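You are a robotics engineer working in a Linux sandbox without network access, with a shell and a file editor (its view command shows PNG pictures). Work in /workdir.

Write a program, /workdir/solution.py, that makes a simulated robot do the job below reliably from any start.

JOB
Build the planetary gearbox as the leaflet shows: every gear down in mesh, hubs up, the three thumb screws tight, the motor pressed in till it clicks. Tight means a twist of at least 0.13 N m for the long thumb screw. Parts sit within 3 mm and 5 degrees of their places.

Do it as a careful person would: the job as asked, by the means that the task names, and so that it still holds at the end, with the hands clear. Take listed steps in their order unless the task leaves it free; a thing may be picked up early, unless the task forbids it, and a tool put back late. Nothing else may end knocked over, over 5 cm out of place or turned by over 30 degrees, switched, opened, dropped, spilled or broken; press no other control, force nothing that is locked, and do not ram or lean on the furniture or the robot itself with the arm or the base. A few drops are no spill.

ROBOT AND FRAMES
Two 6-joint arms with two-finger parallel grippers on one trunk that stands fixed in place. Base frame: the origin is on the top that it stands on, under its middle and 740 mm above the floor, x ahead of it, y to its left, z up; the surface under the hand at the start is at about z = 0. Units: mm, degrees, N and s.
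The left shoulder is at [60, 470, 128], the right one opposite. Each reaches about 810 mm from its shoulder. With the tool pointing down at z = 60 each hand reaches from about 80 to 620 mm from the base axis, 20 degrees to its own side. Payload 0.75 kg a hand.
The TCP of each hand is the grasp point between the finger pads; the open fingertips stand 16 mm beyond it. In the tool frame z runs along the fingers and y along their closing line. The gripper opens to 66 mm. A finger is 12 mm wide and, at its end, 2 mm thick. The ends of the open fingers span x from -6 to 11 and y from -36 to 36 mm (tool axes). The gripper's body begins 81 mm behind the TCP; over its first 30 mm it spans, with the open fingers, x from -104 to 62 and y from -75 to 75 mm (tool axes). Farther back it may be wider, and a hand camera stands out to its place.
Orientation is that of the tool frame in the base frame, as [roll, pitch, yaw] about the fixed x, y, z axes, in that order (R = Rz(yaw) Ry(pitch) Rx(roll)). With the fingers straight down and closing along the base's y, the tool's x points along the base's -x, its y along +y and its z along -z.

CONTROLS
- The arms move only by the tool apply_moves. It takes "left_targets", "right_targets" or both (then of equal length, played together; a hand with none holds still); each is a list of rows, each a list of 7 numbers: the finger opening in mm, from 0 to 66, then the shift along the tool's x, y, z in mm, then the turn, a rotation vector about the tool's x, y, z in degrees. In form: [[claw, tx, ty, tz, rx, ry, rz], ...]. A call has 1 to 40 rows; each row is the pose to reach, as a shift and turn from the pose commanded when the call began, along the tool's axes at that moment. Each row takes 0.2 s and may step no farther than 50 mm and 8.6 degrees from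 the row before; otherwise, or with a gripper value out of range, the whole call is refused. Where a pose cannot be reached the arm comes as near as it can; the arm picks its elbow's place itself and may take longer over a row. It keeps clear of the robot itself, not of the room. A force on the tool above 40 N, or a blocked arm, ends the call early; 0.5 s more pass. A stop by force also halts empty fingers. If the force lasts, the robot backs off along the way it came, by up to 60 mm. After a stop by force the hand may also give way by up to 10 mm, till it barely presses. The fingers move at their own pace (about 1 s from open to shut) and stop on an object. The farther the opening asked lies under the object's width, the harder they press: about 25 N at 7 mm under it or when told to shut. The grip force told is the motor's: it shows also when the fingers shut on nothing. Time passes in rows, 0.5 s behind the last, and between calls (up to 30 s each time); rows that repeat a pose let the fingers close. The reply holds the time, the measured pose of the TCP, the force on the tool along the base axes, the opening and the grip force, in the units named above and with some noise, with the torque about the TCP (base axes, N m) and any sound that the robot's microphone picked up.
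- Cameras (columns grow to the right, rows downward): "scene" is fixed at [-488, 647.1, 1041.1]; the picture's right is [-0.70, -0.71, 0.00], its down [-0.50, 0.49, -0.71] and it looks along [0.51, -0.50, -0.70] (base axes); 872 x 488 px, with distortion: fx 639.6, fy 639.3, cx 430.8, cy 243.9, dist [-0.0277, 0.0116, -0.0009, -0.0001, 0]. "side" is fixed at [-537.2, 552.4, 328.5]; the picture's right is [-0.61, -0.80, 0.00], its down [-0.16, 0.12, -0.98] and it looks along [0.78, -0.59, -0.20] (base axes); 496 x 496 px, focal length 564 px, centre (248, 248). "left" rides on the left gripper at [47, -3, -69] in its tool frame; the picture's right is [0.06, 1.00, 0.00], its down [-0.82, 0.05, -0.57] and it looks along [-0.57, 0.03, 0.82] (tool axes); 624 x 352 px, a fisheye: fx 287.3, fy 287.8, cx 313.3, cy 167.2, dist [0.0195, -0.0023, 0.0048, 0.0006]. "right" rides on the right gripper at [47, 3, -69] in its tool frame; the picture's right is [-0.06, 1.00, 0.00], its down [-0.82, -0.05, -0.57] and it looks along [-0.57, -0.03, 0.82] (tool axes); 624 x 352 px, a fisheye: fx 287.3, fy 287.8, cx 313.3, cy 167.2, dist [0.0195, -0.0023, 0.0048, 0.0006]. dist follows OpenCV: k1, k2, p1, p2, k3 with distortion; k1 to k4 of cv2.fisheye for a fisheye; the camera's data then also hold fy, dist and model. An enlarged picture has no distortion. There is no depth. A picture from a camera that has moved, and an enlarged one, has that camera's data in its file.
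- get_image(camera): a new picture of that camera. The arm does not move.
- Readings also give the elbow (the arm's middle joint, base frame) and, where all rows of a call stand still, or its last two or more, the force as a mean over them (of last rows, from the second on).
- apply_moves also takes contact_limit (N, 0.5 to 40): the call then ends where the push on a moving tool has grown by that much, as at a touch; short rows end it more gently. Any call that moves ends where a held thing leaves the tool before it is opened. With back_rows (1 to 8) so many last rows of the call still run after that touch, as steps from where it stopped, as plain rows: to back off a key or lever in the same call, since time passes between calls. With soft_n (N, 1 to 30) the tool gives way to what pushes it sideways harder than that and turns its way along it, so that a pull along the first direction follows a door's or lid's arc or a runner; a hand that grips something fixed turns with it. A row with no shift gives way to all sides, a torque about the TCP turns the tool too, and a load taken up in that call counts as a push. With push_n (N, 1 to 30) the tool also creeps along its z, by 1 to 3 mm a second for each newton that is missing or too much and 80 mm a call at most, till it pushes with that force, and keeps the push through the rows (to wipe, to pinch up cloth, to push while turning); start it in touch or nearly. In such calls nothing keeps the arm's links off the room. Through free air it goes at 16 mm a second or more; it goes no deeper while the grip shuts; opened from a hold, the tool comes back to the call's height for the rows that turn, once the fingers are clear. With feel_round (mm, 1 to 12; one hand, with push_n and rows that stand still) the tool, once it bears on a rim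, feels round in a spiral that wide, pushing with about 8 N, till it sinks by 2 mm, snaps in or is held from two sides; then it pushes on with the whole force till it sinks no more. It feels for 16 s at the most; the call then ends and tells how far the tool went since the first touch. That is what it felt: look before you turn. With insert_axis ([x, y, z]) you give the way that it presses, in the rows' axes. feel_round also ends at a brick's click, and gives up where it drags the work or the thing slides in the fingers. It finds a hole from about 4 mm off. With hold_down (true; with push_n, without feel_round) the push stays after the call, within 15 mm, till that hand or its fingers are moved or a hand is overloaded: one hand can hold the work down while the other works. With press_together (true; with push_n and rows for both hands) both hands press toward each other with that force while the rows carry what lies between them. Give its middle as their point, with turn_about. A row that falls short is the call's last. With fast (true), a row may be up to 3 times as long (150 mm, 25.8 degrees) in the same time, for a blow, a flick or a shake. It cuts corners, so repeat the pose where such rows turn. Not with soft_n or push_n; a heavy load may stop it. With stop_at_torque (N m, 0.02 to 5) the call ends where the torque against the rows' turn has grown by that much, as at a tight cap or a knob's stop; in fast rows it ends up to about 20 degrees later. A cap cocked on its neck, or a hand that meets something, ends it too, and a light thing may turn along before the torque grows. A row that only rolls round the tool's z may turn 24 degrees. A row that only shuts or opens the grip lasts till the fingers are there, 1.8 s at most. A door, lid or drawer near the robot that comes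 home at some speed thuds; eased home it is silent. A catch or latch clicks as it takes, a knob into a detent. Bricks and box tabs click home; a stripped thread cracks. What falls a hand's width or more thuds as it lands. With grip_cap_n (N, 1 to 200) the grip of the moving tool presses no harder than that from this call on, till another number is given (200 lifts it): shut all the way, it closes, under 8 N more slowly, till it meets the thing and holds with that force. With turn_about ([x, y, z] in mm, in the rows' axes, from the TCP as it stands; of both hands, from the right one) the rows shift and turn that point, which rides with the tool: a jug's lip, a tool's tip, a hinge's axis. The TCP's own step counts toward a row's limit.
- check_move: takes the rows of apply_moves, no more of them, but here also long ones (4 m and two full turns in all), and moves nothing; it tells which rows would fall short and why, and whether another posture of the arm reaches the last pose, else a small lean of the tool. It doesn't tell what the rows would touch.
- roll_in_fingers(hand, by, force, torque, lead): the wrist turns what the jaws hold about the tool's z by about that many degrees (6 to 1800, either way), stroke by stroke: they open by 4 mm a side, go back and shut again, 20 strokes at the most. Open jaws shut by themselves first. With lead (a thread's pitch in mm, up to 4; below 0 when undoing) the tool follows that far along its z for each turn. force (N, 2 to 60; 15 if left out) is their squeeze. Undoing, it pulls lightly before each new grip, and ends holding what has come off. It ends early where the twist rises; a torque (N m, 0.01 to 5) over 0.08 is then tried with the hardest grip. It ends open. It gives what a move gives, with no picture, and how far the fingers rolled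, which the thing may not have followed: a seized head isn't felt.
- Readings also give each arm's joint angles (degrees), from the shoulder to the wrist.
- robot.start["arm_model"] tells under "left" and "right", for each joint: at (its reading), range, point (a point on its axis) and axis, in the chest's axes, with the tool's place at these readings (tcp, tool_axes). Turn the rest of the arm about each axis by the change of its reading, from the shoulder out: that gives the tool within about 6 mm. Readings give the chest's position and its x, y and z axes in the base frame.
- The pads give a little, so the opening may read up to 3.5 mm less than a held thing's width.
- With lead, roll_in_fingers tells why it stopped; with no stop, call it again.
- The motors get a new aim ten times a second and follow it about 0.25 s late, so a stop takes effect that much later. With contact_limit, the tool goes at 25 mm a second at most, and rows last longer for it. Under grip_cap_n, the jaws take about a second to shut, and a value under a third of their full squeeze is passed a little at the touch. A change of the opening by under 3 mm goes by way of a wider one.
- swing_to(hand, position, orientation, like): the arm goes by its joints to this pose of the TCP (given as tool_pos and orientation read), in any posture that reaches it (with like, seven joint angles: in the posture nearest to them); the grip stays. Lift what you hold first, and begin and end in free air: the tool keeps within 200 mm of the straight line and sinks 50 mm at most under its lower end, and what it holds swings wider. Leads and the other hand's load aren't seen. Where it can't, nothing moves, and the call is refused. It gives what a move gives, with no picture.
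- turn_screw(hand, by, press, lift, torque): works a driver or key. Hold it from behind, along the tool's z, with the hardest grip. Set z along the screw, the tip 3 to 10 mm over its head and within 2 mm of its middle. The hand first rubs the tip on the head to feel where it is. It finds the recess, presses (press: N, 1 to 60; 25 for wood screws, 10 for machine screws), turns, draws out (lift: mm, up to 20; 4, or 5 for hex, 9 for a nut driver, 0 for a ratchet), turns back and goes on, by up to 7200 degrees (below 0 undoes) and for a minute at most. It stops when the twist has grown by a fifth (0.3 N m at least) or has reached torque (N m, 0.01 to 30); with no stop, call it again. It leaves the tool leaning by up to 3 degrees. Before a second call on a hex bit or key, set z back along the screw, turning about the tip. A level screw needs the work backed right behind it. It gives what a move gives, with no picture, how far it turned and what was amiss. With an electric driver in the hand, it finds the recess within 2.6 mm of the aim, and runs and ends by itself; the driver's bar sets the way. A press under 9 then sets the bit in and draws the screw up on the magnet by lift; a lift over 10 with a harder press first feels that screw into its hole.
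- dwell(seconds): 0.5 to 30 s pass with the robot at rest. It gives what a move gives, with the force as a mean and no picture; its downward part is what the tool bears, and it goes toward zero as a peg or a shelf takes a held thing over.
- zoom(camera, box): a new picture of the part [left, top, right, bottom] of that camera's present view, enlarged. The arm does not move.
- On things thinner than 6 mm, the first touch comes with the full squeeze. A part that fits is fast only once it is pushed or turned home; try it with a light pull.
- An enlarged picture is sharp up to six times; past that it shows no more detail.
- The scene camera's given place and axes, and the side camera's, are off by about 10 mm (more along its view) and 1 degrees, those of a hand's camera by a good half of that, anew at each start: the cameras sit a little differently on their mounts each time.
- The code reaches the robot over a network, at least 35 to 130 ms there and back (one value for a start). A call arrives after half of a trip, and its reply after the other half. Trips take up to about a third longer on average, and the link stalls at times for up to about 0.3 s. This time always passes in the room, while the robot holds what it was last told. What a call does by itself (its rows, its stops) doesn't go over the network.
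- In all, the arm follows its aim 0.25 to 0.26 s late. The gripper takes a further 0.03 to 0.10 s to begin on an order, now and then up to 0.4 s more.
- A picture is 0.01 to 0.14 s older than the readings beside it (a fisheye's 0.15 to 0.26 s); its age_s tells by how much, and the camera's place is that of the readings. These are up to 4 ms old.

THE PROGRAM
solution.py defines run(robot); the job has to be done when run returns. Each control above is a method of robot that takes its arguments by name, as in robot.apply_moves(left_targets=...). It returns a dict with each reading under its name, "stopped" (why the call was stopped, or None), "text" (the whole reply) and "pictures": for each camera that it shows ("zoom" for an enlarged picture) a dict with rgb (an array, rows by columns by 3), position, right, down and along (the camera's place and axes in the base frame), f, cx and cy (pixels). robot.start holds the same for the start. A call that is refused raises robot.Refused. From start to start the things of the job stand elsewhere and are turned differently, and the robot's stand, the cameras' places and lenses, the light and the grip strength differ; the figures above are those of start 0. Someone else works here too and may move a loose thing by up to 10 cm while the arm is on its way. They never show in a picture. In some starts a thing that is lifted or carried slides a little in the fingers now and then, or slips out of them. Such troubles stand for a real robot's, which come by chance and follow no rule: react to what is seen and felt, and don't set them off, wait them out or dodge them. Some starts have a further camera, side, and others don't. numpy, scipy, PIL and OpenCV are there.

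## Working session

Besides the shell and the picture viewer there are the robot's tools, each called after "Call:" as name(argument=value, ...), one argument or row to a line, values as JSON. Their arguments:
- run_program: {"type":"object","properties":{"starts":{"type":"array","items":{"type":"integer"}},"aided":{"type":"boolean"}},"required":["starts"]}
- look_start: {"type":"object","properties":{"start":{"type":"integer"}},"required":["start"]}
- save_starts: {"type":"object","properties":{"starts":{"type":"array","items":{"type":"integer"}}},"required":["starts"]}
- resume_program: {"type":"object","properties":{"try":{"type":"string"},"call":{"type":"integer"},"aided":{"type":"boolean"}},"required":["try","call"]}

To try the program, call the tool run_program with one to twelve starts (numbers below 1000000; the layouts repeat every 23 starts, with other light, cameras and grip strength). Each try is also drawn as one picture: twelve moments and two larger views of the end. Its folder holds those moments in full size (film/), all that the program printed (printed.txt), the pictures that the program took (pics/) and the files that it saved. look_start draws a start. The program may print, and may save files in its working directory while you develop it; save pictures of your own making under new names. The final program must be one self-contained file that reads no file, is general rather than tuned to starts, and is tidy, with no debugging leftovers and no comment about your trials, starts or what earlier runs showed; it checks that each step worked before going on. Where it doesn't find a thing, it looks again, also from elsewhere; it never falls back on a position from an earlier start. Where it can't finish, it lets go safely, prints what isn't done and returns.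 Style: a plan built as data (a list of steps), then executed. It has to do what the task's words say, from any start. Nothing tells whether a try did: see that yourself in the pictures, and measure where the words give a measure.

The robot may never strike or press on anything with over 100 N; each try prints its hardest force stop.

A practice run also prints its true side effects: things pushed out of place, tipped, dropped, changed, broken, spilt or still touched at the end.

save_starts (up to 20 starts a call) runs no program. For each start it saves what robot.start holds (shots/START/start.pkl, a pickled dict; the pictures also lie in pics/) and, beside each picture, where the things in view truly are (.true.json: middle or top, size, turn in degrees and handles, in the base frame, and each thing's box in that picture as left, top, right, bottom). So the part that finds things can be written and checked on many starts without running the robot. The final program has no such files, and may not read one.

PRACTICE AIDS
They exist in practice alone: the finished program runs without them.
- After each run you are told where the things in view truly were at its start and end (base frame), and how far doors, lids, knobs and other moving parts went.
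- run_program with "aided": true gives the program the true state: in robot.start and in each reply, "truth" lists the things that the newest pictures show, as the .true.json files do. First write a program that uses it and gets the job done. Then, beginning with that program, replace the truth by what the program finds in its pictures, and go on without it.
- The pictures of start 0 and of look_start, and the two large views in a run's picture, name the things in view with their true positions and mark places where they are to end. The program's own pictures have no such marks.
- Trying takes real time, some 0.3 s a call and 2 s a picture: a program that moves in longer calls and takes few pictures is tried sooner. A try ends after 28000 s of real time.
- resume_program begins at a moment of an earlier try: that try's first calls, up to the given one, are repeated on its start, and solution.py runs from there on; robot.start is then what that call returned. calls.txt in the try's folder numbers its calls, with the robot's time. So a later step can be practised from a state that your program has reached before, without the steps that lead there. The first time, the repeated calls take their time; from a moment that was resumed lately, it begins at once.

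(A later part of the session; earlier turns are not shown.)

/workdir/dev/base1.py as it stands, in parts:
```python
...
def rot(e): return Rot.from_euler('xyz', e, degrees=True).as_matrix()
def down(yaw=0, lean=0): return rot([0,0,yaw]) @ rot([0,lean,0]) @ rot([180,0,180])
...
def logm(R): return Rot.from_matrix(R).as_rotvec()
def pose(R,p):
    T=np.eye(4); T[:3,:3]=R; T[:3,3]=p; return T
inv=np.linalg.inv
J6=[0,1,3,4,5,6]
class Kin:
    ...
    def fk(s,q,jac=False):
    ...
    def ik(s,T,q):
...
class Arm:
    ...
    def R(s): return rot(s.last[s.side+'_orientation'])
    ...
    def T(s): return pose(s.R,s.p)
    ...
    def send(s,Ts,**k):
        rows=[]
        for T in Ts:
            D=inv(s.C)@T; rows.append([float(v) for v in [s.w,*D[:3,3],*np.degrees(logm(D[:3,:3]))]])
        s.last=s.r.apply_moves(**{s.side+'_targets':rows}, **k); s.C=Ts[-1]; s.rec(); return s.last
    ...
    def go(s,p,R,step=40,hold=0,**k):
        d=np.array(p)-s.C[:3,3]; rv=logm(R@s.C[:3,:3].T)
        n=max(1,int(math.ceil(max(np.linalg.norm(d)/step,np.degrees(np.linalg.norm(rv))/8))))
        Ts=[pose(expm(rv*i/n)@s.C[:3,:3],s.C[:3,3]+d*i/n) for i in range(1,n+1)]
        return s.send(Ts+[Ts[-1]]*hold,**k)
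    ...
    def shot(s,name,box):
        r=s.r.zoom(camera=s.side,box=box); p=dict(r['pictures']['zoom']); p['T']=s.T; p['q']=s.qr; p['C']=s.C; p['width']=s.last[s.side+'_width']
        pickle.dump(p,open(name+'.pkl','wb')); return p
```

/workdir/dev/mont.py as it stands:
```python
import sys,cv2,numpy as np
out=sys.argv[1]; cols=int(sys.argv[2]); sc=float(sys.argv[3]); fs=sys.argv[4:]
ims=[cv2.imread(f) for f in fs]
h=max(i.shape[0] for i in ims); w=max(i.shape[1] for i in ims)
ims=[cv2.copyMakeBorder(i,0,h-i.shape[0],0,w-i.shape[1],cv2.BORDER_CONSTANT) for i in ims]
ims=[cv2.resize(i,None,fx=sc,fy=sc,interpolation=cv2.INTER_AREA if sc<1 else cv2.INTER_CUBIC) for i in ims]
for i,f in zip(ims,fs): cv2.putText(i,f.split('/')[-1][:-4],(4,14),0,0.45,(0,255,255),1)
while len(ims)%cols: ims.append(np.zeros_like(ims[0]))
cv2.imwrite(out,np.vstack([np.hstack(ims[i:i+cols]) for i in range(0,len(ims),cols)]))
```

```bash
cd /workdir; python3 -c "import matplotlib; print(matplotlib.__version__)"; python3 -c "import numba" ; which gcc g++; cat > dev/an1.py <<'E'
exec(open('dev/base1.py').read())
st=pickle.load(open('shots/0/start.pkl','rb'))
side='left'; k=Kin(st,side)
log=pickle.load(open('runs/005_start0/left_log.pkl','rb'))
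for l in log[2:29:1]:
    qr=np.radians(l[side+'_joint angles'])[J6]; T=k.fk(qr)
    p=np.array(l[side+'_tool_pos']); R=rot(l[side+'_orientation']); qc=k.ik(l['C'],qr)
    print('fk-read',T[:3,3]-p,np.degrees(logm(T[:3,:3]@R.T)),'c-qr',np.degrees(qc-qr),'C-p',l['C'][:3,3]-p)
E
python3 dev/an1.py
```

```text
fk-read [-0.2   0.03  0.19] [-0.02 -0.05 -0.05] c-qr [-0.19  0.13 -0.64  0.64 -0.19  0.17] C-p [-0.1  -3.39  2.32]
fk-read [-0.68  0.12 -0.43] [ 0.06  0.08 -0.04] c-qr [-0.24 -0.37 -0.04  0.24 -0.79 -0.13] C-p [ 1.12 -2.53  2.77]
fk-read [ 0.31 -0.07 -0.38] [0.02 0.05 0.12] c-qr [-0.29 -0.67  0.26  0.24 -0.89 -0.43] C-p [ 2.33 -1.74  3.82]
fk-read [-0.15  0.13 -0.3 ] [-0.04 -0.01 -0.02] c-qr [-0.34 -0.97  0.56  0.24 -1.19 -0.13] C-p [ 2.24 -1.25  4.87]
fk-read [ 0.04  0.27 -0.35] [ 0.1   0.04 -0.05] c-qr [-0.19 -1.27  0.36  0.14 -0.69 -0.13] C-p [ 1.35 -0.44  8.43]
fk-read [-0.27 -0.04 -0.39] [ 0.03  0.04 -0.04] c-qr [-0.34 -1.57  0.56  0.44 -0.79 -0.43] C-p [ 1.15 -0.22  9.89]
fk-read [0.12 0.03 0.01] [-0.03 -0.05  0.03] c-qr [-0.29 -1.77  0.66  0.34 -0.89 -0.13] C-p [ 1.44 -0.09 11.45]
fk-read [ 0.1  -0.05 -0.07] [-0.01 -0.03  0.01] c-qr [-0.14 -1.97  0.76  0.14 -1.09 -0.13] C-p [ 0.93 -0.55 12.52]
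fk-read [ 0.15 -0.02 -0.25] [ 0.05 -0.01 -0.02] c-qr [-0.19 -1.87  0.76  0.04 -1.09 -0.33] C-p [ 1.71 -0.3  11.5 ]
fk-read [-0.08 -0.15  0.28] [-0.07 -0.    0.03] c-qr [-0.14 -1.67  0.56  0.04 -0.89 -0.03] C-p [ 1.09 -0.63 11.38]
fk-read [-0.49 -0.2  -0.57] [ 0.02  0.02 -0.12] c-qr [-0.19 -1.57  0.16  0.04 -0.49 -0.13] C-p [ 1.16 -0.85 11.76]
fk-read [-0.57 -0.03  0.02] [-0.06  0.07 -0.01] c-qr [-0.34 -1.77  0.46  0.24 -0.99 -0.13] C-p [ 1.73 -0.96 12.45]
fk-read [-0.15  0.09  0.23] [-0.04 -0.01 -0.07] c-qr [-0.39 -1.87  0.76  0.34 -1.09 -0.43] C-p [ 1.98  0.14 11.94]
fk-read [-0.04  0.06 -0.38] [ 0.05  0.11 -0.  ] c-qr [-0.29 -1.87  0.66  0.14 -0.99 -0.13] C-p [ 1.95  0.03 11.86]
fk-read [ 0.21  0.39 -0.24] [ 0.06 -0.06 -0.02] c-qr [-0.14 -1.47  0.26  0.54 -0.79  0.17] C-p [-0.1  -1.29 10.67]
fk-read [-0.13  0.37 -0.29] [ 0.05  0.02 -0.05] c-qr [ 0.01 -1.17 -0.04  0.44 -0.49  0.17] C-p [-1.25 -1.79  9.67]
fk-read [ 0.12  0.55 -0.57] [ 0.11  0.01 -0.03] c-qr [ 0.06 -0.87 -0.24  0.64 -0.69  0.47] C-p [-1.72 -3.39  7.89]
fk-read [-0.11 -0.19 -0.21] [-0.05  0.04  0.01] c-qr [ 0.01 -0.57 -0.04  0.74 -0.69  0.07] C-p [-2.09 -3.27  4.7 ]
fk-read [ 0.26  0.19 -0.29] [-0.07 -0.08 -0.01] c-qr [ 0.06 -0.27 -0.04  0.54 -0.69  0.27] C-p [-1.46 -2.84  2.12]
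fk-read [-0.04  0.18 -0.13] [-0.02  0.04  0.08] c-qr [ 0.11 -0.07 -0.24  0.24 -0.59  0.07] C-p [-1.04 -3.2   1.65]
fk-read [0.02 0.05 0.02] [-0.01 -0.09 -0.03] c-qr [ 0.06 -0.07 -0.24  0.64 -0.59  0.27] C-p [-1.93 -3.55  1.78]
fk-read [ 0.06  0.24 -0.77] [ 0.1  -0.07 -0.07] c-qr [ 0.11  0.03 -0.54  0.54 -0.29  0.07] C-p [-1.92 -3.58  1.71]
fk-read [-0.24  0.26  0.01] [-0.01 -0.04 -0.07] c-qr [-0.04  0.13 -0.54  0.84 -0.29  0.07] C-p [-2.02 -3.51  1.65]
fk-read [ 0.13  0.09 -0.26] [ 0.01  0.03 -0.06] c-qr [ 0.11 -0.07 -0.24  0.34 -0.49  0.37] C-p [-1.32 -3.02  1.49]
fk-read [-0.63  0.05  0.13] [ 0.    0.04 -0.04] c-qr [-0.04  0.13 -0.44  0.54 -0.39 -0.13] C-p [-1.43 -3.41  1.23]
fk-read [-0.13 -0.06 -0.06] [-0.07 -0.03 -0.  ] c-qr [ 0.01 -0.27  0.16  0.54 -0.99  0.07] C-p [-1.44 -3.2   1.28]
fk-read [-0.5   0.02 -0.49] [ 0.03  0.03 -0.03] c-qr [ 0.11  0.03 -0.24  0.44 -0.39  0.47] C-p [-2.4  -2.79  0.42]Traceback (most recent call last):
  File "<string>", line 1, in <module>
    import matplotlib; print(matplotlib.__version__)
    ^^^^^^^^^^^^^^^^^
ModuleNotFoundError: No module named 'matplotlib'
Traceback (most recent call last):
  File "<string>", line 1, in <module>
    import numba
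ModuleNotFoundError: No module named 'numba'
which: no gcc in (/usr/local/sbin:/usr/local/bin:/usr/sbin:/usr/bin:/sbin:/bin)
which: no g++ in (/usr/local/sbin:/usr/local/bin:/usr/sbin:/usr/bin:/sbin:/bin)
```

```bash
cd /workdir; cat dev/base1.py > solution.py; cat >> solution.py <<'E'
def run(robot):
    rng=np.random.default_rng(1)
    a=Arm(robot,'left')
    a.go([180,250,240],down()); a.go([170,0,150],down())
    for i in range(14):
        a.go([170,0,120-3*i],down()); a.log[-1]['tag']='desc'
    D=np.radians([.25,1.1,.4,.3,.3,.25])
    for name,seq in (('A',[1.5,-1.3,1.1,-1,.9,-.8,0]),('B',[1.5,1.5,-1.3,-1.3,1.1,1.1,-.9,-.9,.7,.7,-.5,-.5,0]),('C',[2.5,-2.2,1.9,-1.6,1.3,-1,.7,0])):
        for i in range(9):
            p=np.array([170,0,100])+rng.uniform(-3,3,3)
            q=a.k.ik(pose(down(),p),a.qr)
            a.send([a.k.fk(q+D*s) for s in seq]); a.log[-1]['tag']=name
    pickle.dump(a.log,open('left_log.pkl','wb'))
E
cat > dev/an2.py <<'E'
exec(open('dev/base1.py').read())
import sys,glob
for d in sorted(glob.glob('runs/006*')):
    st=pickle.load(open('shots/%s/start.pkl'%d.split('start')[1],'rb'))
    side='left'; k=Kin(st,side)
    log=pickle.load(open(d+'/left_log.pkl','rb'))
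    for tag in ('desc','A','B','C'):
        E=[]
        for l in log:
            if l['tag']!=tag: continue
            qr=np.radians(l[side+'_joint angles'])[J6]
            p=np.array(l[side+'_tool_pos']); R=rot(l[side+'_orientation']); qc=k.ik(l['C'],qr)
            E.append(np.r_[p-l['C'][:3,3],np.degrees(logm(R@l['C'][:3,:3].T)),np.degrees(qc-qr)])
        E=np.array(E)
        if tag=='desc' and d.endswith('0'): print(E)
        print(d[-6:],tag,'mean',E.mean(0),'sd',E.std(0))
E
```

```text
(no output)
```

Call:
run_program(
  starts=[0,1],
)

```text
start 0: the program crashed; ended at 63 s after 35 calls; force stops 0; side effects: none; picture: runs/006_start0/film.png
truly, at the start (base frame, mm): gearbox stand middle [195.0, -3.0, 20.0], turned -95.0 degrees; wide ball bearing middle [75.0, 140.0, 13.0], turned -90.0 degrees; blue planet carrier middle [95.0, 330.0, 33.0], turned -90.0 degrees; green planet carrier middle [95.0, 230.0, 29.0], turned -90.0 degrees; orange ring gear middle [230.0, 308.0, 23.0], turned -90.0 degrees; yellow planet gear middle [123.0, -144.0, 18.0], turned -94.0 degrees; yellow planet gear middle [119.0, -204.0, 18.0], turned -87.0 degrees; yellow planet gear middle [115.0, -264.0, 18.0], turned -80.0 degrees; orange ring gear middle [230.0, 172.0, 23.0], turned -90.0 degrees; yellow planet gear middle [63.0, -140.0, 18.0], turned -94.0 degrees; yellow planet gear middle [59.0, -200.0, 18.0], turned -87.0 degrees; yellow planet gear middle [55.0, -260.0, 18.0], turned -81.0 degrees; red sun gear middle [137.0, 140.0, 24.0], turned -90.0 degrees; grey gearbox lid middle [234.0, -188.0, 32.0], turned -94.0 degrees; long thumb screw middle [180.0, -363.0, 63.0], turned -94.0 degrees; long thumb screw middle [118.0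, -359.0, 63.0], turned -94.0 degrees
truly, at the end (base frame, mm): gearbox stand middle [195.0, -3.0, 20.0], turned -95.0 degrees; wide ball bearing middle [75.0, 140.0, 13.0], turned -90.0 degrees; blue planet carrier middle [95.0, 330.0, 33.0], turned -90.0 degrees; green planet carrier middle [95.0, 230.0, 29.0], turned -90.0 degrees; orange ring gear middle [230.0, 308.0, 23.0], turned -90.0 degrees; yellow planet gear middle [123.0, -144.0, 18.0], turned -94.0 degrees; yellow planet gear middle [119.0, -204.0, 18.0], turned -87.0 degrees; yellow planet gear middle [115.0, -264.0, 18.0], turned -80.0 degrees; orange ring gear middle [230.0, 172.0, 23.0], turned -90.0 degrees; yellow planet gear middle [63.0, -140.0, 18.0], turned -94.0 degrees; yellow planet gear middle [59.0, -200.0, 18.0], turned -87.0 degrees; yellow planet gear middle [55.0, -260.0, 18.0], turned -81.0 degrees; red sun gear middle [137.0, 140.0, 24.0], turned -90.0 degrees; grey gearbox lid middle [234.0, -188.0, 32.0], turned -94.0 degrees; long thumb screw middle [180.0, -363.0, 63.0], turned -94.0 degrees; long thumb screw middle [118.0, -359.0, 63.0], turned -94.0 degrees
Traceback (most recent call last):
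  File "solution.py", line 86, in run
    a.send([a.k.fk(q+D*s) for s in seq]); a.log[-1]['tag']=name
    ~~~~~~^^^^^^^^^^^^^^^^^^^^^^^^^^^^^^
  File "solution.py", line 56, in send
    s.last=s.r.apply_moves(**{s.side+'_targets':rows}, **k); s.C=Ts[-1]; s.rec(); return s.last
           ~~~~~~~~~~~~~~~^^^^^^^^^^^^^^^^^^^^^^^^^^^^^^^^^
Refused: row 2 steps farther than a row can; nothing moved

start 1: the program crashed; ended at 61 s after 35 calls; force stops 0; side effects: none; picture: runs/006_start1/film.png
truly, at the start (base frame, mm): gearbox stand middle [164.0, 3.0, 20.0], turned -99.0 degrees; wide ball bearing middle [75.0, 140.0, 13.0], turned -90.0 degrees; blue planet carrier middle [95.0, 330.0, 33.0], turned -90.0 degrees; green planet carrier middle [95.0, 230.0, 29.0], turned -90.0 degrees; orange ring gear middle [230.0, 308.0, 23.0], turned -90.0 degrees; yellow planet gear middle [123.0, -132.0, 18.0], turned -90.0 degrees; yellow planet gear middle [123.0, -192.0, 18.0], turned -83.0 degrees; yellow planet gear middle [123.0, -252.0, 18.0], turned -76.0 degrees; orange ring gear middle [230.0, 172.0, 23.0], turned -90.0 degrees; yellow planet gear middle [63.0, -132.0, 18.0], turned -90.0 degrees; yellow planet gear middle [63.0, -192.0, 18.0], turned -83.0 degrees; yellow planet gear middle [63.0, -252.0, 18.0], turned -76.0 degrees; red sun gear middle [137.0, 140.0, 24.0], turned -90.0 degrees; grey gearbox lid middle [237.0, -168.0, 32.0], turned -90.0 degrees; long thumb screw middle [195.0, -348.0, 63.0], turned -90.0 degrees; long thumb screw middle [133.0, -348.0, 63.0], turned -90.0 degrees
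truly, at the end (base frame, mm): gearbox stand middle [164.0, 3.0, 20.0], turned -99.0 degrees; wide ball bearing middle [75.0, 140.0, 13.0], turned -90.0 degrees; blue planet carrier middle [95.0, 330.0, 33.0], turned -90.0 degrees; green planet carrier middle [95.0, 230.0, 29.0], turned -90.0 degrees; orange ring gear middle [230.0, 308.0, 23.0], turned -90.0 degrees; yellow planet gear middle [123.0, -132.0, 18.0], turned -90.0 degrees; yellow planet gear middle [123.0, -192.0, 18.0], turned -83.0 degrees; yellow planet gear middle [123.0, -252.0, 18.0], turned -76.0 degrees; orange ring gear middle [230.0, 172.0, 23.0], turned -90.0 degrees; yellow planet gear middle [63.0, -132.0, 18.0], turned -90.0 degrees; yellow planet gear middle [63.0, -192.0, 18.0], turned -83.0 degrees; yellow planet gear middle [63.0, -252.0, 18.0], turned -76.0 degrees; red sun gear middle [137.0, 140.0, 24.0], turned -90.0 degrees; grey gearbox lid middle [237.0, -168.0, 32.0], turned -90.0 degrees; long thumb screw middle [195.0, -348.0, 63.0], turned -90.0 degrees; long thumb screw middle [133.0, -348.0, 63.0], turned -90.0 degrees
Traceback (most recent call last):
  File "solution.py", line 86, in run
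    a.send([a.k.fk(q+D*s) for s in seq]); a.log[-1]['tag']=name
    ~~~~~~^^^^^^^^^^^^^^^^^^^^^^^^^^^^^^
  File "solution.py", line 56, in send
    s.last=s.r.apply_moves(**{s.side+'_targets':rows}, **k); s.C=Ts[-1]; s.rec(); return s.last
           ~~~~~~~~~~~~~~~^^^^^^^^^^^^^^^^^^^^^^^^^^^^^^^^^
Refused: row 2 steps farther than a row can; nothing moved
```

```bash
cd /workdir; python3 dev/an2.py
```

```text
Traceback (most recent call last):
  File "/workdir/dev/an2.py", line 6, in <module>
    log=pickle.load(open(d+'/left_log.pkl','rb'))
                    ~~~~^^^^^^^^^^^^^^^^^^^^^^^^
FileNotFoundError: [Errno 2] No such file or directory: 'runs/006_start0/left_log.pkl'
```

```bash
cd /workdir; cat >> dev/base1.py <<'E'
def fish(c,u,v):
    r=math.hypot(u,v); t=math.atan(r); k=c['dist']; td=t*(1+k[0]*t**2+k[1]*t**4+k[2]*t**6+k[3]*t**8); s=td/max(r,1e-9)
    return c['cx']+c['f']*u*s, c['cy']+c['fy']*v*s
def handcam(robot,a):
    c=robot.start['pictures'][a.side]
    T0=pose(rot(robot.start[a.side+'_orientation']),robot.start[a.side+'_tool_pos'])
    return inv(T0)@pose(np.array([c['right'],c['down'],c['along']]).T,c['position'])
def peek(robot,a,name,P,half):
    c=robot.start['pictures'][a.side]; x=inv(a.T@handcam(robot,a))@np.r_[P,1]
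    u,v,h=x[0]/x[2],x[1]/x[2],half/x[2]
    l=fish(c,u-h,v); r=fish(c,u+h,v); y=(l[1]+r[1])/2
    box=[l[0],y-10,r[0],y+10]
    try: p=a.shot(name,[float(b) for b in box])
    except robot.Refused as e: print(name,'refused',box,e); return
    cv2.imwrite(name+'.png',p['rgb'][...,::-1])
def scene(robot,name,P,half,cam='scene'):
    c=robot.start['pictures'][cam]; x=np.array([c['right'],c['down'],c['along']])@(np.array(P)-c['position'])
    u=c['cx']+c['f']*x[0]/x[2]; v=c['cy']+c['f']*x[1]/x[2]; h=half*c['f']/x[2]
    try: p=dict(robot.zoom(camera=cam,box=[u-h,v-h,u+h,v+h])['pictures']['zoom'])
    except robot.Refused as e: print(name,'refused',e); return
    pickle.dump(p,open(name+'.pkl','wb')); cv2.imwrite(name+'.png',p['rgb'][...,::-1])
E
cat dev/base1.py > solution.py; cat >> solution.py <<'E'
def run(robot):
    rng=np.random.default_rng(1)
    tr={}
    for t in robot.start['truth']: tr.setdefault(t['name'].split()[0],[]).append(np.array(t['centre']))
    a=Arm(robot,'left'); b=Arm(robot,'right')
    S=tr['gearbox'][0]; lid=tr['grey'][0]; motor=lid+[0,-105,10]; motor[2]=45
    things={'stand':(S+[0,0,10],75),'bearing':(tr['wide'][0],35),'blue':(tr['blue'][0],45),'green':(tr['green'][0],45),'ring':(tr['orange'][1],60),'sun':(tr['red'][0],35),'planet':(tr['yellow'][0],35),'lid':(lid,60),'motor':(motor,50),'screw':(tr['long'][0],70)}
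    b.go([330,-400,240],down())
    for n,(P,h) in things.items():
        scene(robot,'sc_'+n,P,h); scene(robot,'sd_'+n,P,h,'side')
    a.go([180,250,240],down()); a.go([S[0],0,150],down())
    for i in range(14):
        a.go([S[0],0,120-3*i],down()); a.log[-1]['tag']='desc'
        if i%3==0: peek(robot,a,'st_desc%02d'%i,S+[0,0,15],85)
    D=np.radians([.25,1.1,-.4,.3,-.3,.25])
    for name,seq in (('A',[1.5,-1.3,1.1,-1,.9,-.8,0]),('B',[1.5,1.5,-1.3,-1.3,1.1,1.1,-.9,-.9,.7,.7,-.5,-.5,0]),('C',[2.2,-1.9,1.6,-1.3,1,-.7,0])):
        for i in range(8):
            p=np.array([S[0],0,100])+rng.uniform(-3,3,3)
            q=a.k.ik(pose(down(),p),a.qr)
            a.send([a.k.fk(q+D*s) for s in seq]); a.log[-1]['tag']=name
            if name=='B': peek(robot,a,'st_B%d'%i,S+[0,0,15],85)
    pickle.dump(a.log,open('left_log.pkl','wb'))
    for i,(d,yaw,lean) in enumerate([([0,0,140],0,0),([-30,0,120],-45,0),([0,0,120],-90,0),([0,30,160],-90,0),([-20,0,120],45,0),([-30,-30,120],0,0),([-30,30,120],0,0),([-40,0,120],0,-20),([10,0,120],0,15)]):
        a.go(np.r_[S[:2],0]+d,down(yaw,lean)); peek(robot,a,'st_L%d'%i,S+[0,0,15],90)
    a.go([150,200,160],down())
    for n,z in (('sun',75),('bearing',55),('green',85),('blue',90),('ring',85)):
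        P,h=things[n]
        a.go(np.r_[P[:2],z]+[-5,0,0],down()); peek(robot,a,'h_'+n+'0',P,h*.9)
        a.go(np.r_[P[:2],z]+[0,-25,0],down(-60)); peek(robot,a,'h_'+n+'1',P,h*.9)
        a.go(np.r_[P[:2],110],down(-30))
    a.go([200,100,110],down())
    for w in (66,40,20,0):
        a.w=w; a.send([a.C]); peek(robot,a,'fingerL%d'%w,a.p+a.R[:,2]*5,50)
    a.go([200,300,220],down())
    b.go([200,-200,200],down())
    for n,z in (('planet',65),('lid',100),('motor',125),('screw',150)):
        P,h=things[n]
        b.go(np.r_[P[:2],150],down()); b.go(np.r_[P[:2],z]+[-5,0,0],down()); peek(robot,b,'h_'+n+'0',P,h*.9)
        b.go(np.r_[P[:2],z]+[0,25,0],down(60)); peek(robot,b,'h_'+n+'1',P,h*.9)
        b.go(np.r_[P[:2],160],down(30))
    b.go([S[0],-100,160],down())
    for i,(d,yaw,lean) in enumerate([([0,0,140],0,0),([0,0,90],0,0),([-30,0,120],45,0),([0,0,120],90,0),([0,30,160],90,0),([-20,0,120],-45,0),([-30,-30,120],0,0),([-30,30,120],0,0),([-40,0,120],0,-20),([10,0,120],0,15)]):
        b.go(np.r_[S[:2],0]+d,down(yaw,lean)); peek(robot,b,'st_R%d'%i,S+[0,0,15],90)
    b.go([200,-100,130],down())
    for w in (66,40,20,0):
        b.w=w; b.send([b.C]); peek(robot,b,'fingerR%d'%w,b.p+b.R[:,2]*5,50)
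E
sed -i 's/006/007/' dev/an2.py
```

```text
(no output)
```

Call:
run_program(
  starts=[1,2],
  aided=true,
)

```text
start 1: the program ran to its end; ended at 179 s after 183 calls; force stops 0; side effects: none; picture: runs/007_start1/film.png
truly, at the start (base frame, mm): gearbox stand middle [164.0, 3.0, 20.0], turned -99.0 degrees; wide ball bearing middle [75.0, 140.0, 13.0], turned -90.0 degrees; blue planet carrier middle [95.0, 330.0, 33.0], turned -90.0 degrees; green planet carrier middle [95.0, 230.0, 29.0], turned -90.0 degrees; orange ring gear middle [230.0, 308.0, 23.0], turned -90.0 degrees; yellow planet gear middle [123.0, -132.0, 18.0], turned -90.0 degrees; yellow planet gear middle [123.0, -192.0, 18.0], turned -83.0 degrees; yellow planet gear middle [123.0, -252.0, 18.0], turned -76.0 degrees; orange ring gear middle [230.0, 172.0, 23.0], turned -90.0 degrees; yellow planet gear middle [63.0, -132.0, 18.0], turned -90.0 degrees; yellow planet gear middle [63.0, -192.0, 18.0], turned -83.0 degrees; yellow planet gear middle [63.0, -252.0, 18.0], turned -76.0 degrees; red sun gear middle [137.0, 140.0, 24.0], turned -90.0 degrees; grey gearbox lid middle [237.0, -168.0, 32.0], turned -90.0 degrees; long thumb screw middle [195.0, -348.0, 63.0], turned -90.0 degrees; long thumb screw middle [133.0, -348.0, 63.0], turned -90.0 degrees
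truly, at the end (base frame, mm): gearbox stand middle [164.0, 3.0, 20.0], turned -99.0 degrees; wide ball bearing middle [75.0, 140.0, 13.0], turned -90.0 degrees; blue planet carrier middle [95.0, 330.0, 33.0], turned -90.0 degrees; green planet carrier middle [95.0, 230.0, 29.0], turned -90.0 degrees; orange ring gear middle [230.0, 308.0, 23.0], turned -90.0 degrees; yellow planet gear middle [123.0, -132.0, 18.0], turned -90.0 degrees; yellow planet gear middle [123.0, -192.0, 18.0], turned -83.0 degrees; yellow planet gear middle [123.0, -252.0, 18.0], turned -76.0 degrees; orange ring gear middle [230.0, 172.0, 23.0], turned -90.0 degrees; yellow planet gear middle [63.0, -132.0, 18.0], turned -90.0 degrees; yellow planet gear middle [63.0, -192.0, 18.0], turned -83.0 degrees; yellow planet gear middle [63.0, -252.0, 18.0], turned -76.0 degrees; red sun gear middle [137.0, 140.0, 24.0], turned -90.0 degrees; grey gearbox lid middle [237.0, -168.0, 32.0], turned -90.0 degrees; long thumb screw middle [195.0, -348.0, 63.0], turned -90.0 degrees; long thumb screw middle [133.0, -348.0, 63.0], turned -90.0 degrees

start 2: the program ran to its end; ended at 174 s after 183 calls; force stops 0; side effects: none; picture: runs/007_start2/film.png
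truly, at the start (base frame, mm): gearbox stand middle [227.0, -7.0, 20.0], turned -95.0 degrees; wide ball bearing middle [75.0, 140.0, 13.0], turned -90.0 degrees; blue planet carrier middle [95.0, 330.0, 33.0], turned -90.0 degrees; green planet carrier middle [95.0, 230.0, 29.0], turned -90.0 degrees; orange ring gear middle [230.0, 308.0, 23.0], turned -90.0 degrees; yellow planet gear middle [132.0, -152.0, 18.0], turned -89.0 degrees; yellow planet gear middle [133.0, -211.0, 18.0], turned -83.0 degrees; yellow planet gear middle [134.0, -271.0, 18.0], turned -75.0 degrees; orange ring gear middle [230.0, 172.0, 23.0], turned -90.0 degrees; yellow planet gear middle [71.0, -154.0, 18.0], turned -89.0 degrees; yellow planet gear middle [74.0, -211.0, 18.0], turned -82.0 degrees; yellow planet gear middle [75.0, -271.0, 18.0], turned -76.0 degrees; red sun gear middle [137.0, 140.0, 24.0], turned -90.0 degrees; grey gearbox lid middle [249.0, -184.0, 32.0], turned -90.0 degrees; long thumb screw middle [209.0, -362.0, 63.0], turned -91.0 degrees; long thumb screw middle [147.0, -361.0, 63.0], turned -93.0 degrees
truly, at the end (base frame, mm): gearbox stand middle [227.0, -7.0, 20.0], turned -95.0 degrees; wide ball bearing middle [75.0, 140.0, 13.0], turned -90.0 degrees; blue planet carrier middle [95.0, 330.0, 33.0], turned -90.0 degrees; green planet carrier middle [95.0, 230.0, 29.0], turned -90.0 degrees; orange ring gear middle [230.0, 308.0, 23.0], turned -90.0 degrees; yellow planet gear middle [132.0, -152.0, 18.0], turned -89.0 degrees; yellow planet gear middle [133.0, -211.0, 18.0], turned -83.0 degrees; yellow planet gear middle [134.0, -271.0, 18.0], turned -75.0 degrees; orange ring gear middle [230.0, 172.0, 23.0], turned -90.0 degrees; yellow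 planet gear middle [71.0, -154.0, 18.0], turned -89.0 degrees; yellow planet gear middle [74.0, -211.0, 18.0], turned -82.0 degrees; yellow planet gear middle [75.0, -271.0, 18.0], turned -76.0 degrees; red sun gear middle [137.0, 140.0, 24.0], turned -90.0 degrees; grey gearbox lid middle [249.0, -184.0, 32.0], turned -90.0 degrees; long thumb screw middle [209.0, -362.0, 63.0], turned -91.0 degrees; long thumb screw middle [147.0, -361.0, 63.0], turned -93.0 degrees
```

```bash
cd /workdir; python3 dev/an2.py
```

```text
start1 desc mean [ 0.1   2.44  1.51  0.34 -0.   -0.19  0.03  0.31 -0.2   0.14 -0.44  0.19] sd [0.12 0.3  0.42 0.05 0.   0.03 0.   0.05 0.11 0.   0.07 0.04]
start1 A mean [-1.19  3.72 -7.69  1.6   0.25 -0.27 -0.07 -0.72 -0.34  0.09 -0.58  0.17] sd [0.42 0.82 1.44 0.25 0.09 0.09 0.05 0.2  0.13 0.09 0.12 0.08]
start1 B mean [-1.    3.47 -6.66  1.4   0.21 -0.14 -0.06 -0.58 -0.36  0.11 -0.47  0.04] sd [0.47 0.65 0.77 0.16 0.06 0.1  0.07 0.13 0.14 0.05 0.12 0.11]
start1 C mean [-1.52  3.35 -7.43  1.56  0.22 -0.15 -0.14 -0.71 -0.28  0.12 -0.58 -0.01] sd [0.57 0.72 0.64 0.17 0.1  0.12 0.05 0.08 0.13 0.1  0.12 0.15]
start2 desc mean [-0.27  1.5   3.66  0.21  0.19 -0.21  0.1   0.3   0.22 -0.13 -0.79  0.31] sd [0.21 0.53 0.84 0.05 0.03 0.04 0.05 0.12 0.12 0.04 0.12 0.04]
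start2 A mean [-0.74  3.03 -8.43  1.55  0.31 -0.1  -0.04 -0.85 -0.22  0.23 -0.5   0.02] sd [0.9  0.9  1.41 0.07 0.08 0.11 0.09 0.21 0.26 0.06 0.18 0.18]
start2 B mean [-1.35  3.07 -6.14  1.44  0.44  0.04 -0.05 -0.65 -0.11  0.06 -0.75 -0.09] sd [0.6  0.57 1.17 0.11 0.09 0.09 0.07 0.13 0.27 0.08 0.22 0.1 ]
start2 C mean [-0.97  2.21 -7.02  1.45  0.25 -0.05 -0.11 -0.83  0.06  0.24 -0.67 -0.13] sd [1.2  0.81 1.57 0.09 0.09 0.05 0.14 0.28 0.29 0.07 0.17 0.2 ]
```

```bash
cd /workdir/runs/007_start1; python3 ../../dev/mont.py ../../view/m1.png 3 1 h_sun0.png h_bearing0.png h_green0.png h_blue0.png h_ring0.png h_ring1.png;  python3 ../../dev/mont.py ../../view/m2.png 3 1 h_planet0.png h_lid0.png h_motor0.png h_screw0.png st_desc12.png fingerL20.png
```

```text
(no output)
```

View /workdir/view/m1.png

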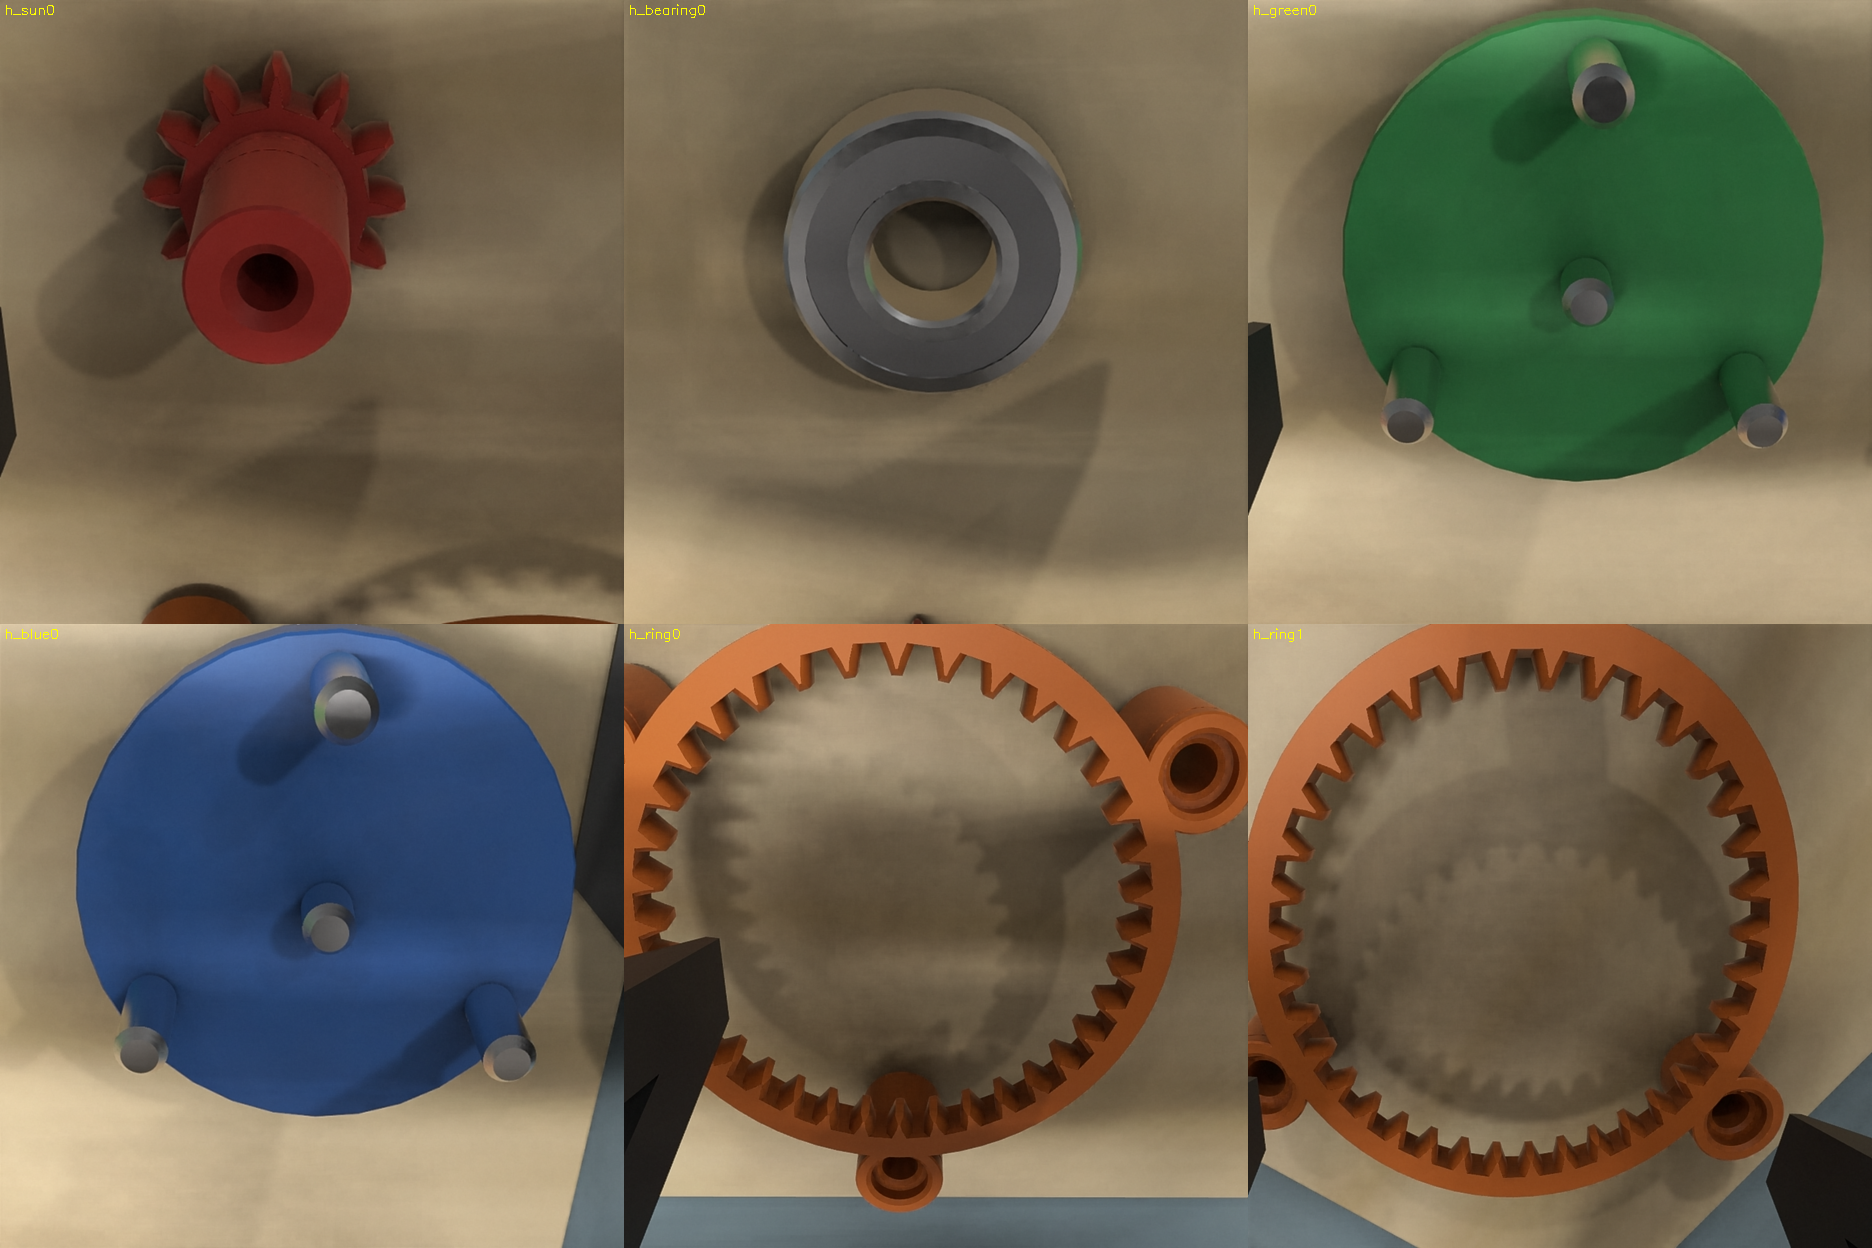

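View /workdir/view/m2.png

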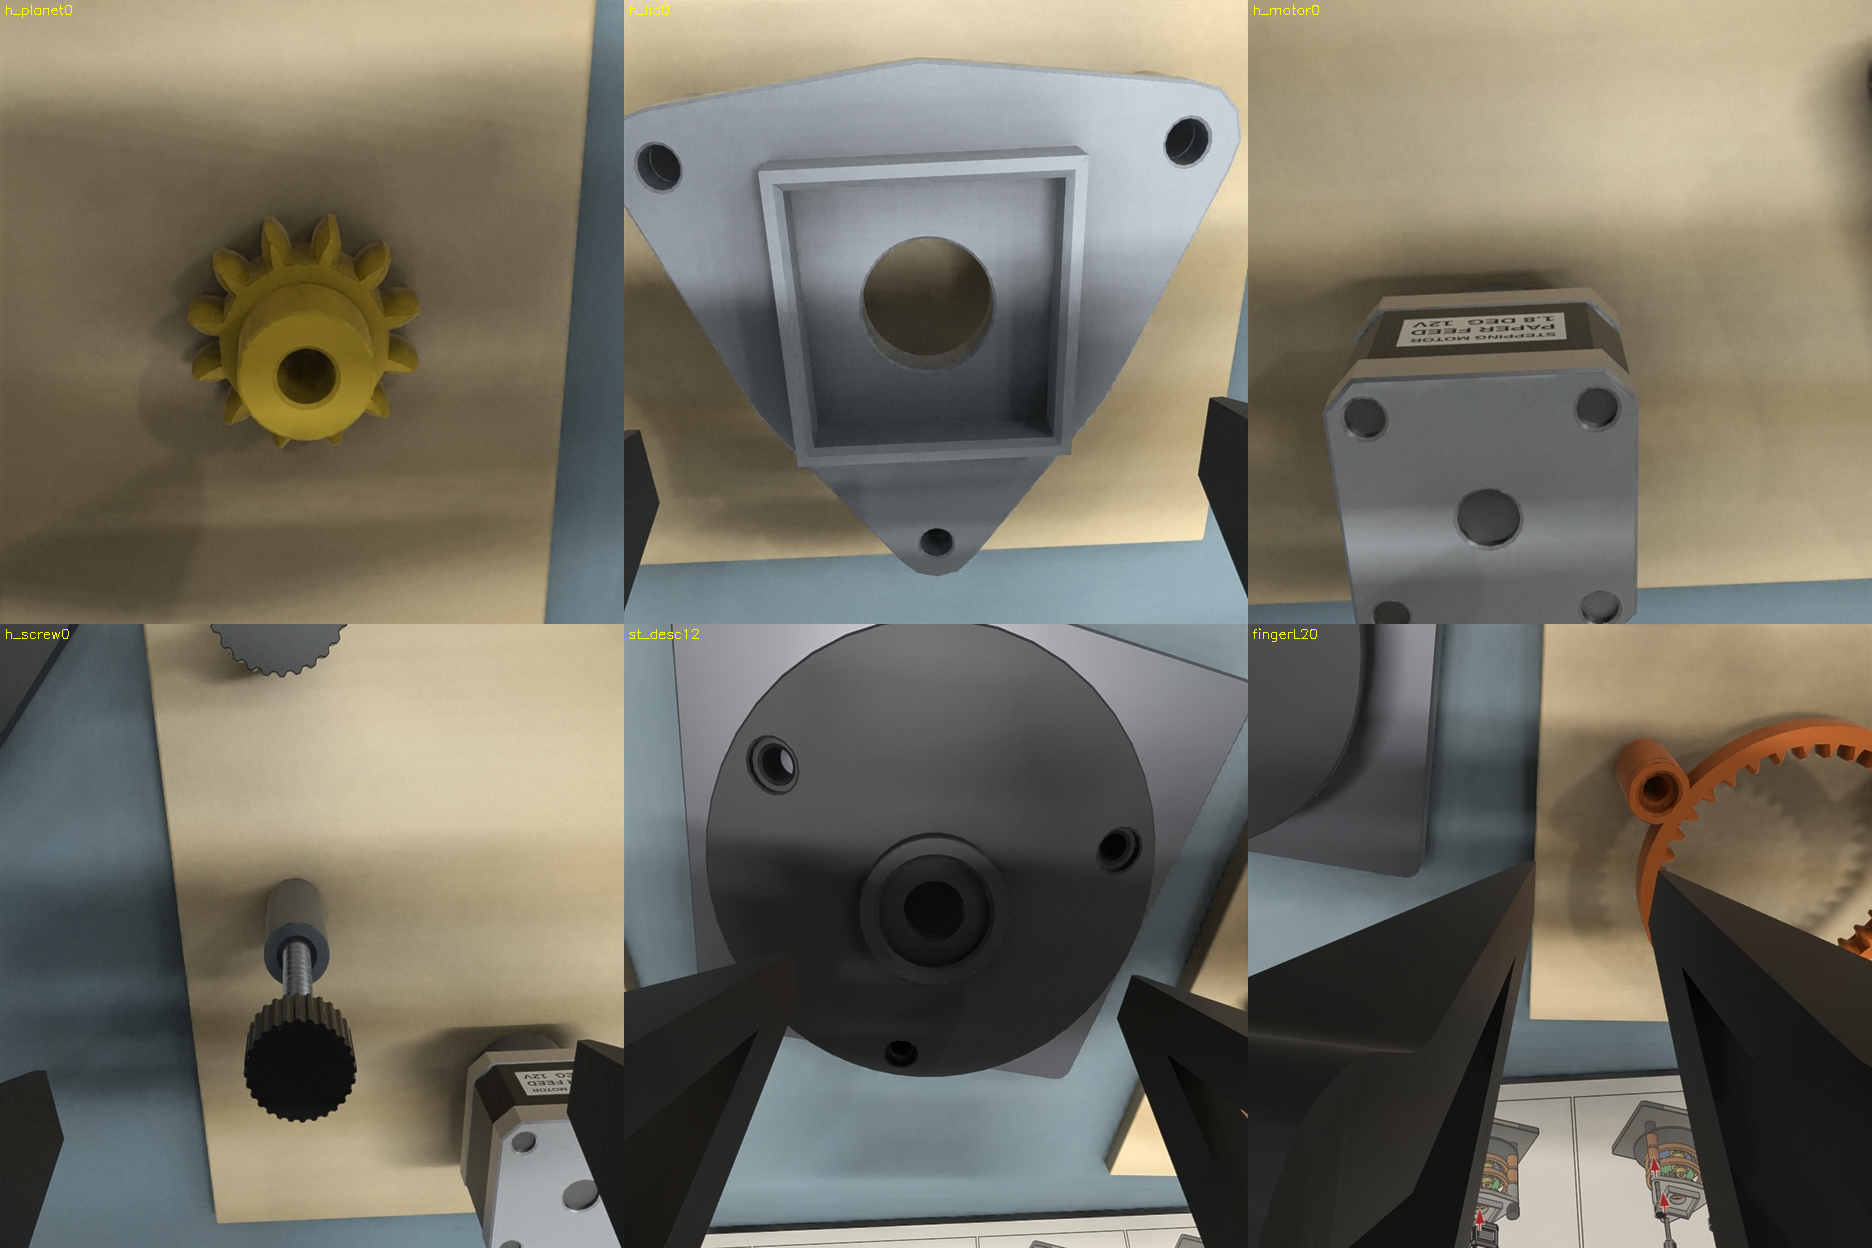

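```bash
cd /workdir/runs/007_start1; python3 ../../dev/mont.py ../../view/m1.png 4 0.9 sd_*.png ../007_start2/sd_screw.png ../007_start2/sd_motor.png; cat pics/000_side.json;  cat ../007_start2/pics/000_side.json
```

```text
{"position": [-663.2, 739.0, 658.2], "right": [-0.6554, -0.7553, 0.0], "down": [-0.3336, 0.2894, -0.8972], "along": [0.6777, -0.588, -0.4416], "f": 681.4, "cx": 248.0, "cy": 248.0, "age_s": 0.047}{"position": [534.5, 767.7, 355.6], "right": [-0.8399, 0.5427, 0.0], "down": [0.1521, 0.2354, -0.9599], "along": [-0.521, -0.8063, -0.2803], "f": 560.0, "cx": 248.0, "cy": 248.0, "age_s": 0.068}
```

View /workdir/view/m1.png

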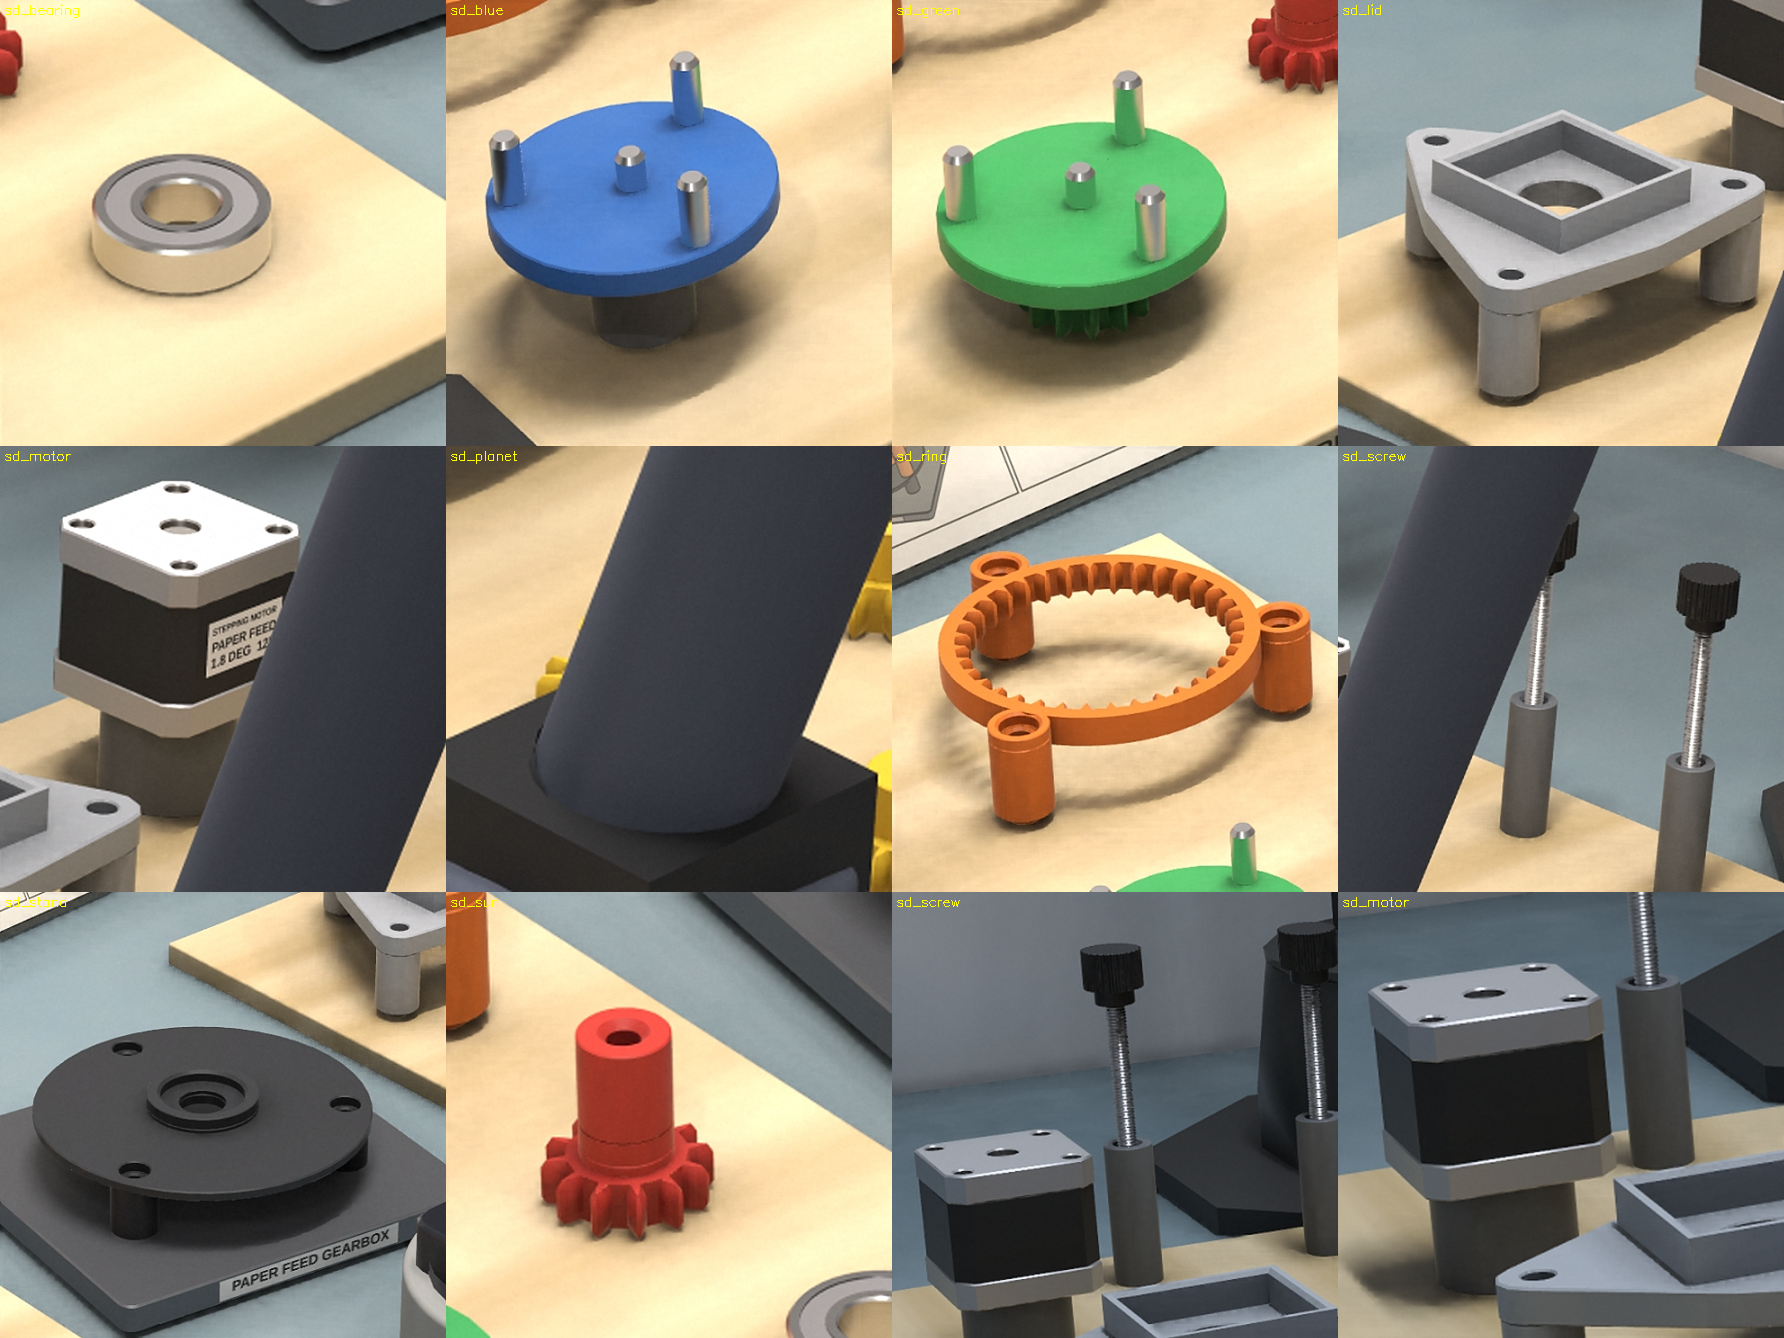

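```bash
cd /workdir; python3 -c "
import cv2,numpy as np
def crop(f,x,y,w,g=1.0):
    im=cv2.imread(f)[y:y+w,x:x+w].astype(float); im=(im/im.max())**g*255
    return cv2.resize(im.astype('uint8'),(620,620),interpolation=cv2.INTER_CUBIC)
cv2.imwrite('view/m1.png',np.hstack([crop('runs/007_start1/h_planet0.png',175,200,260),crop('runs/007_start1/sd_sun.png',80,190,230),crop('runs/007_start1/h_ring0.png',160,420,200,.7)]))
"
```

```text
(no output)
```

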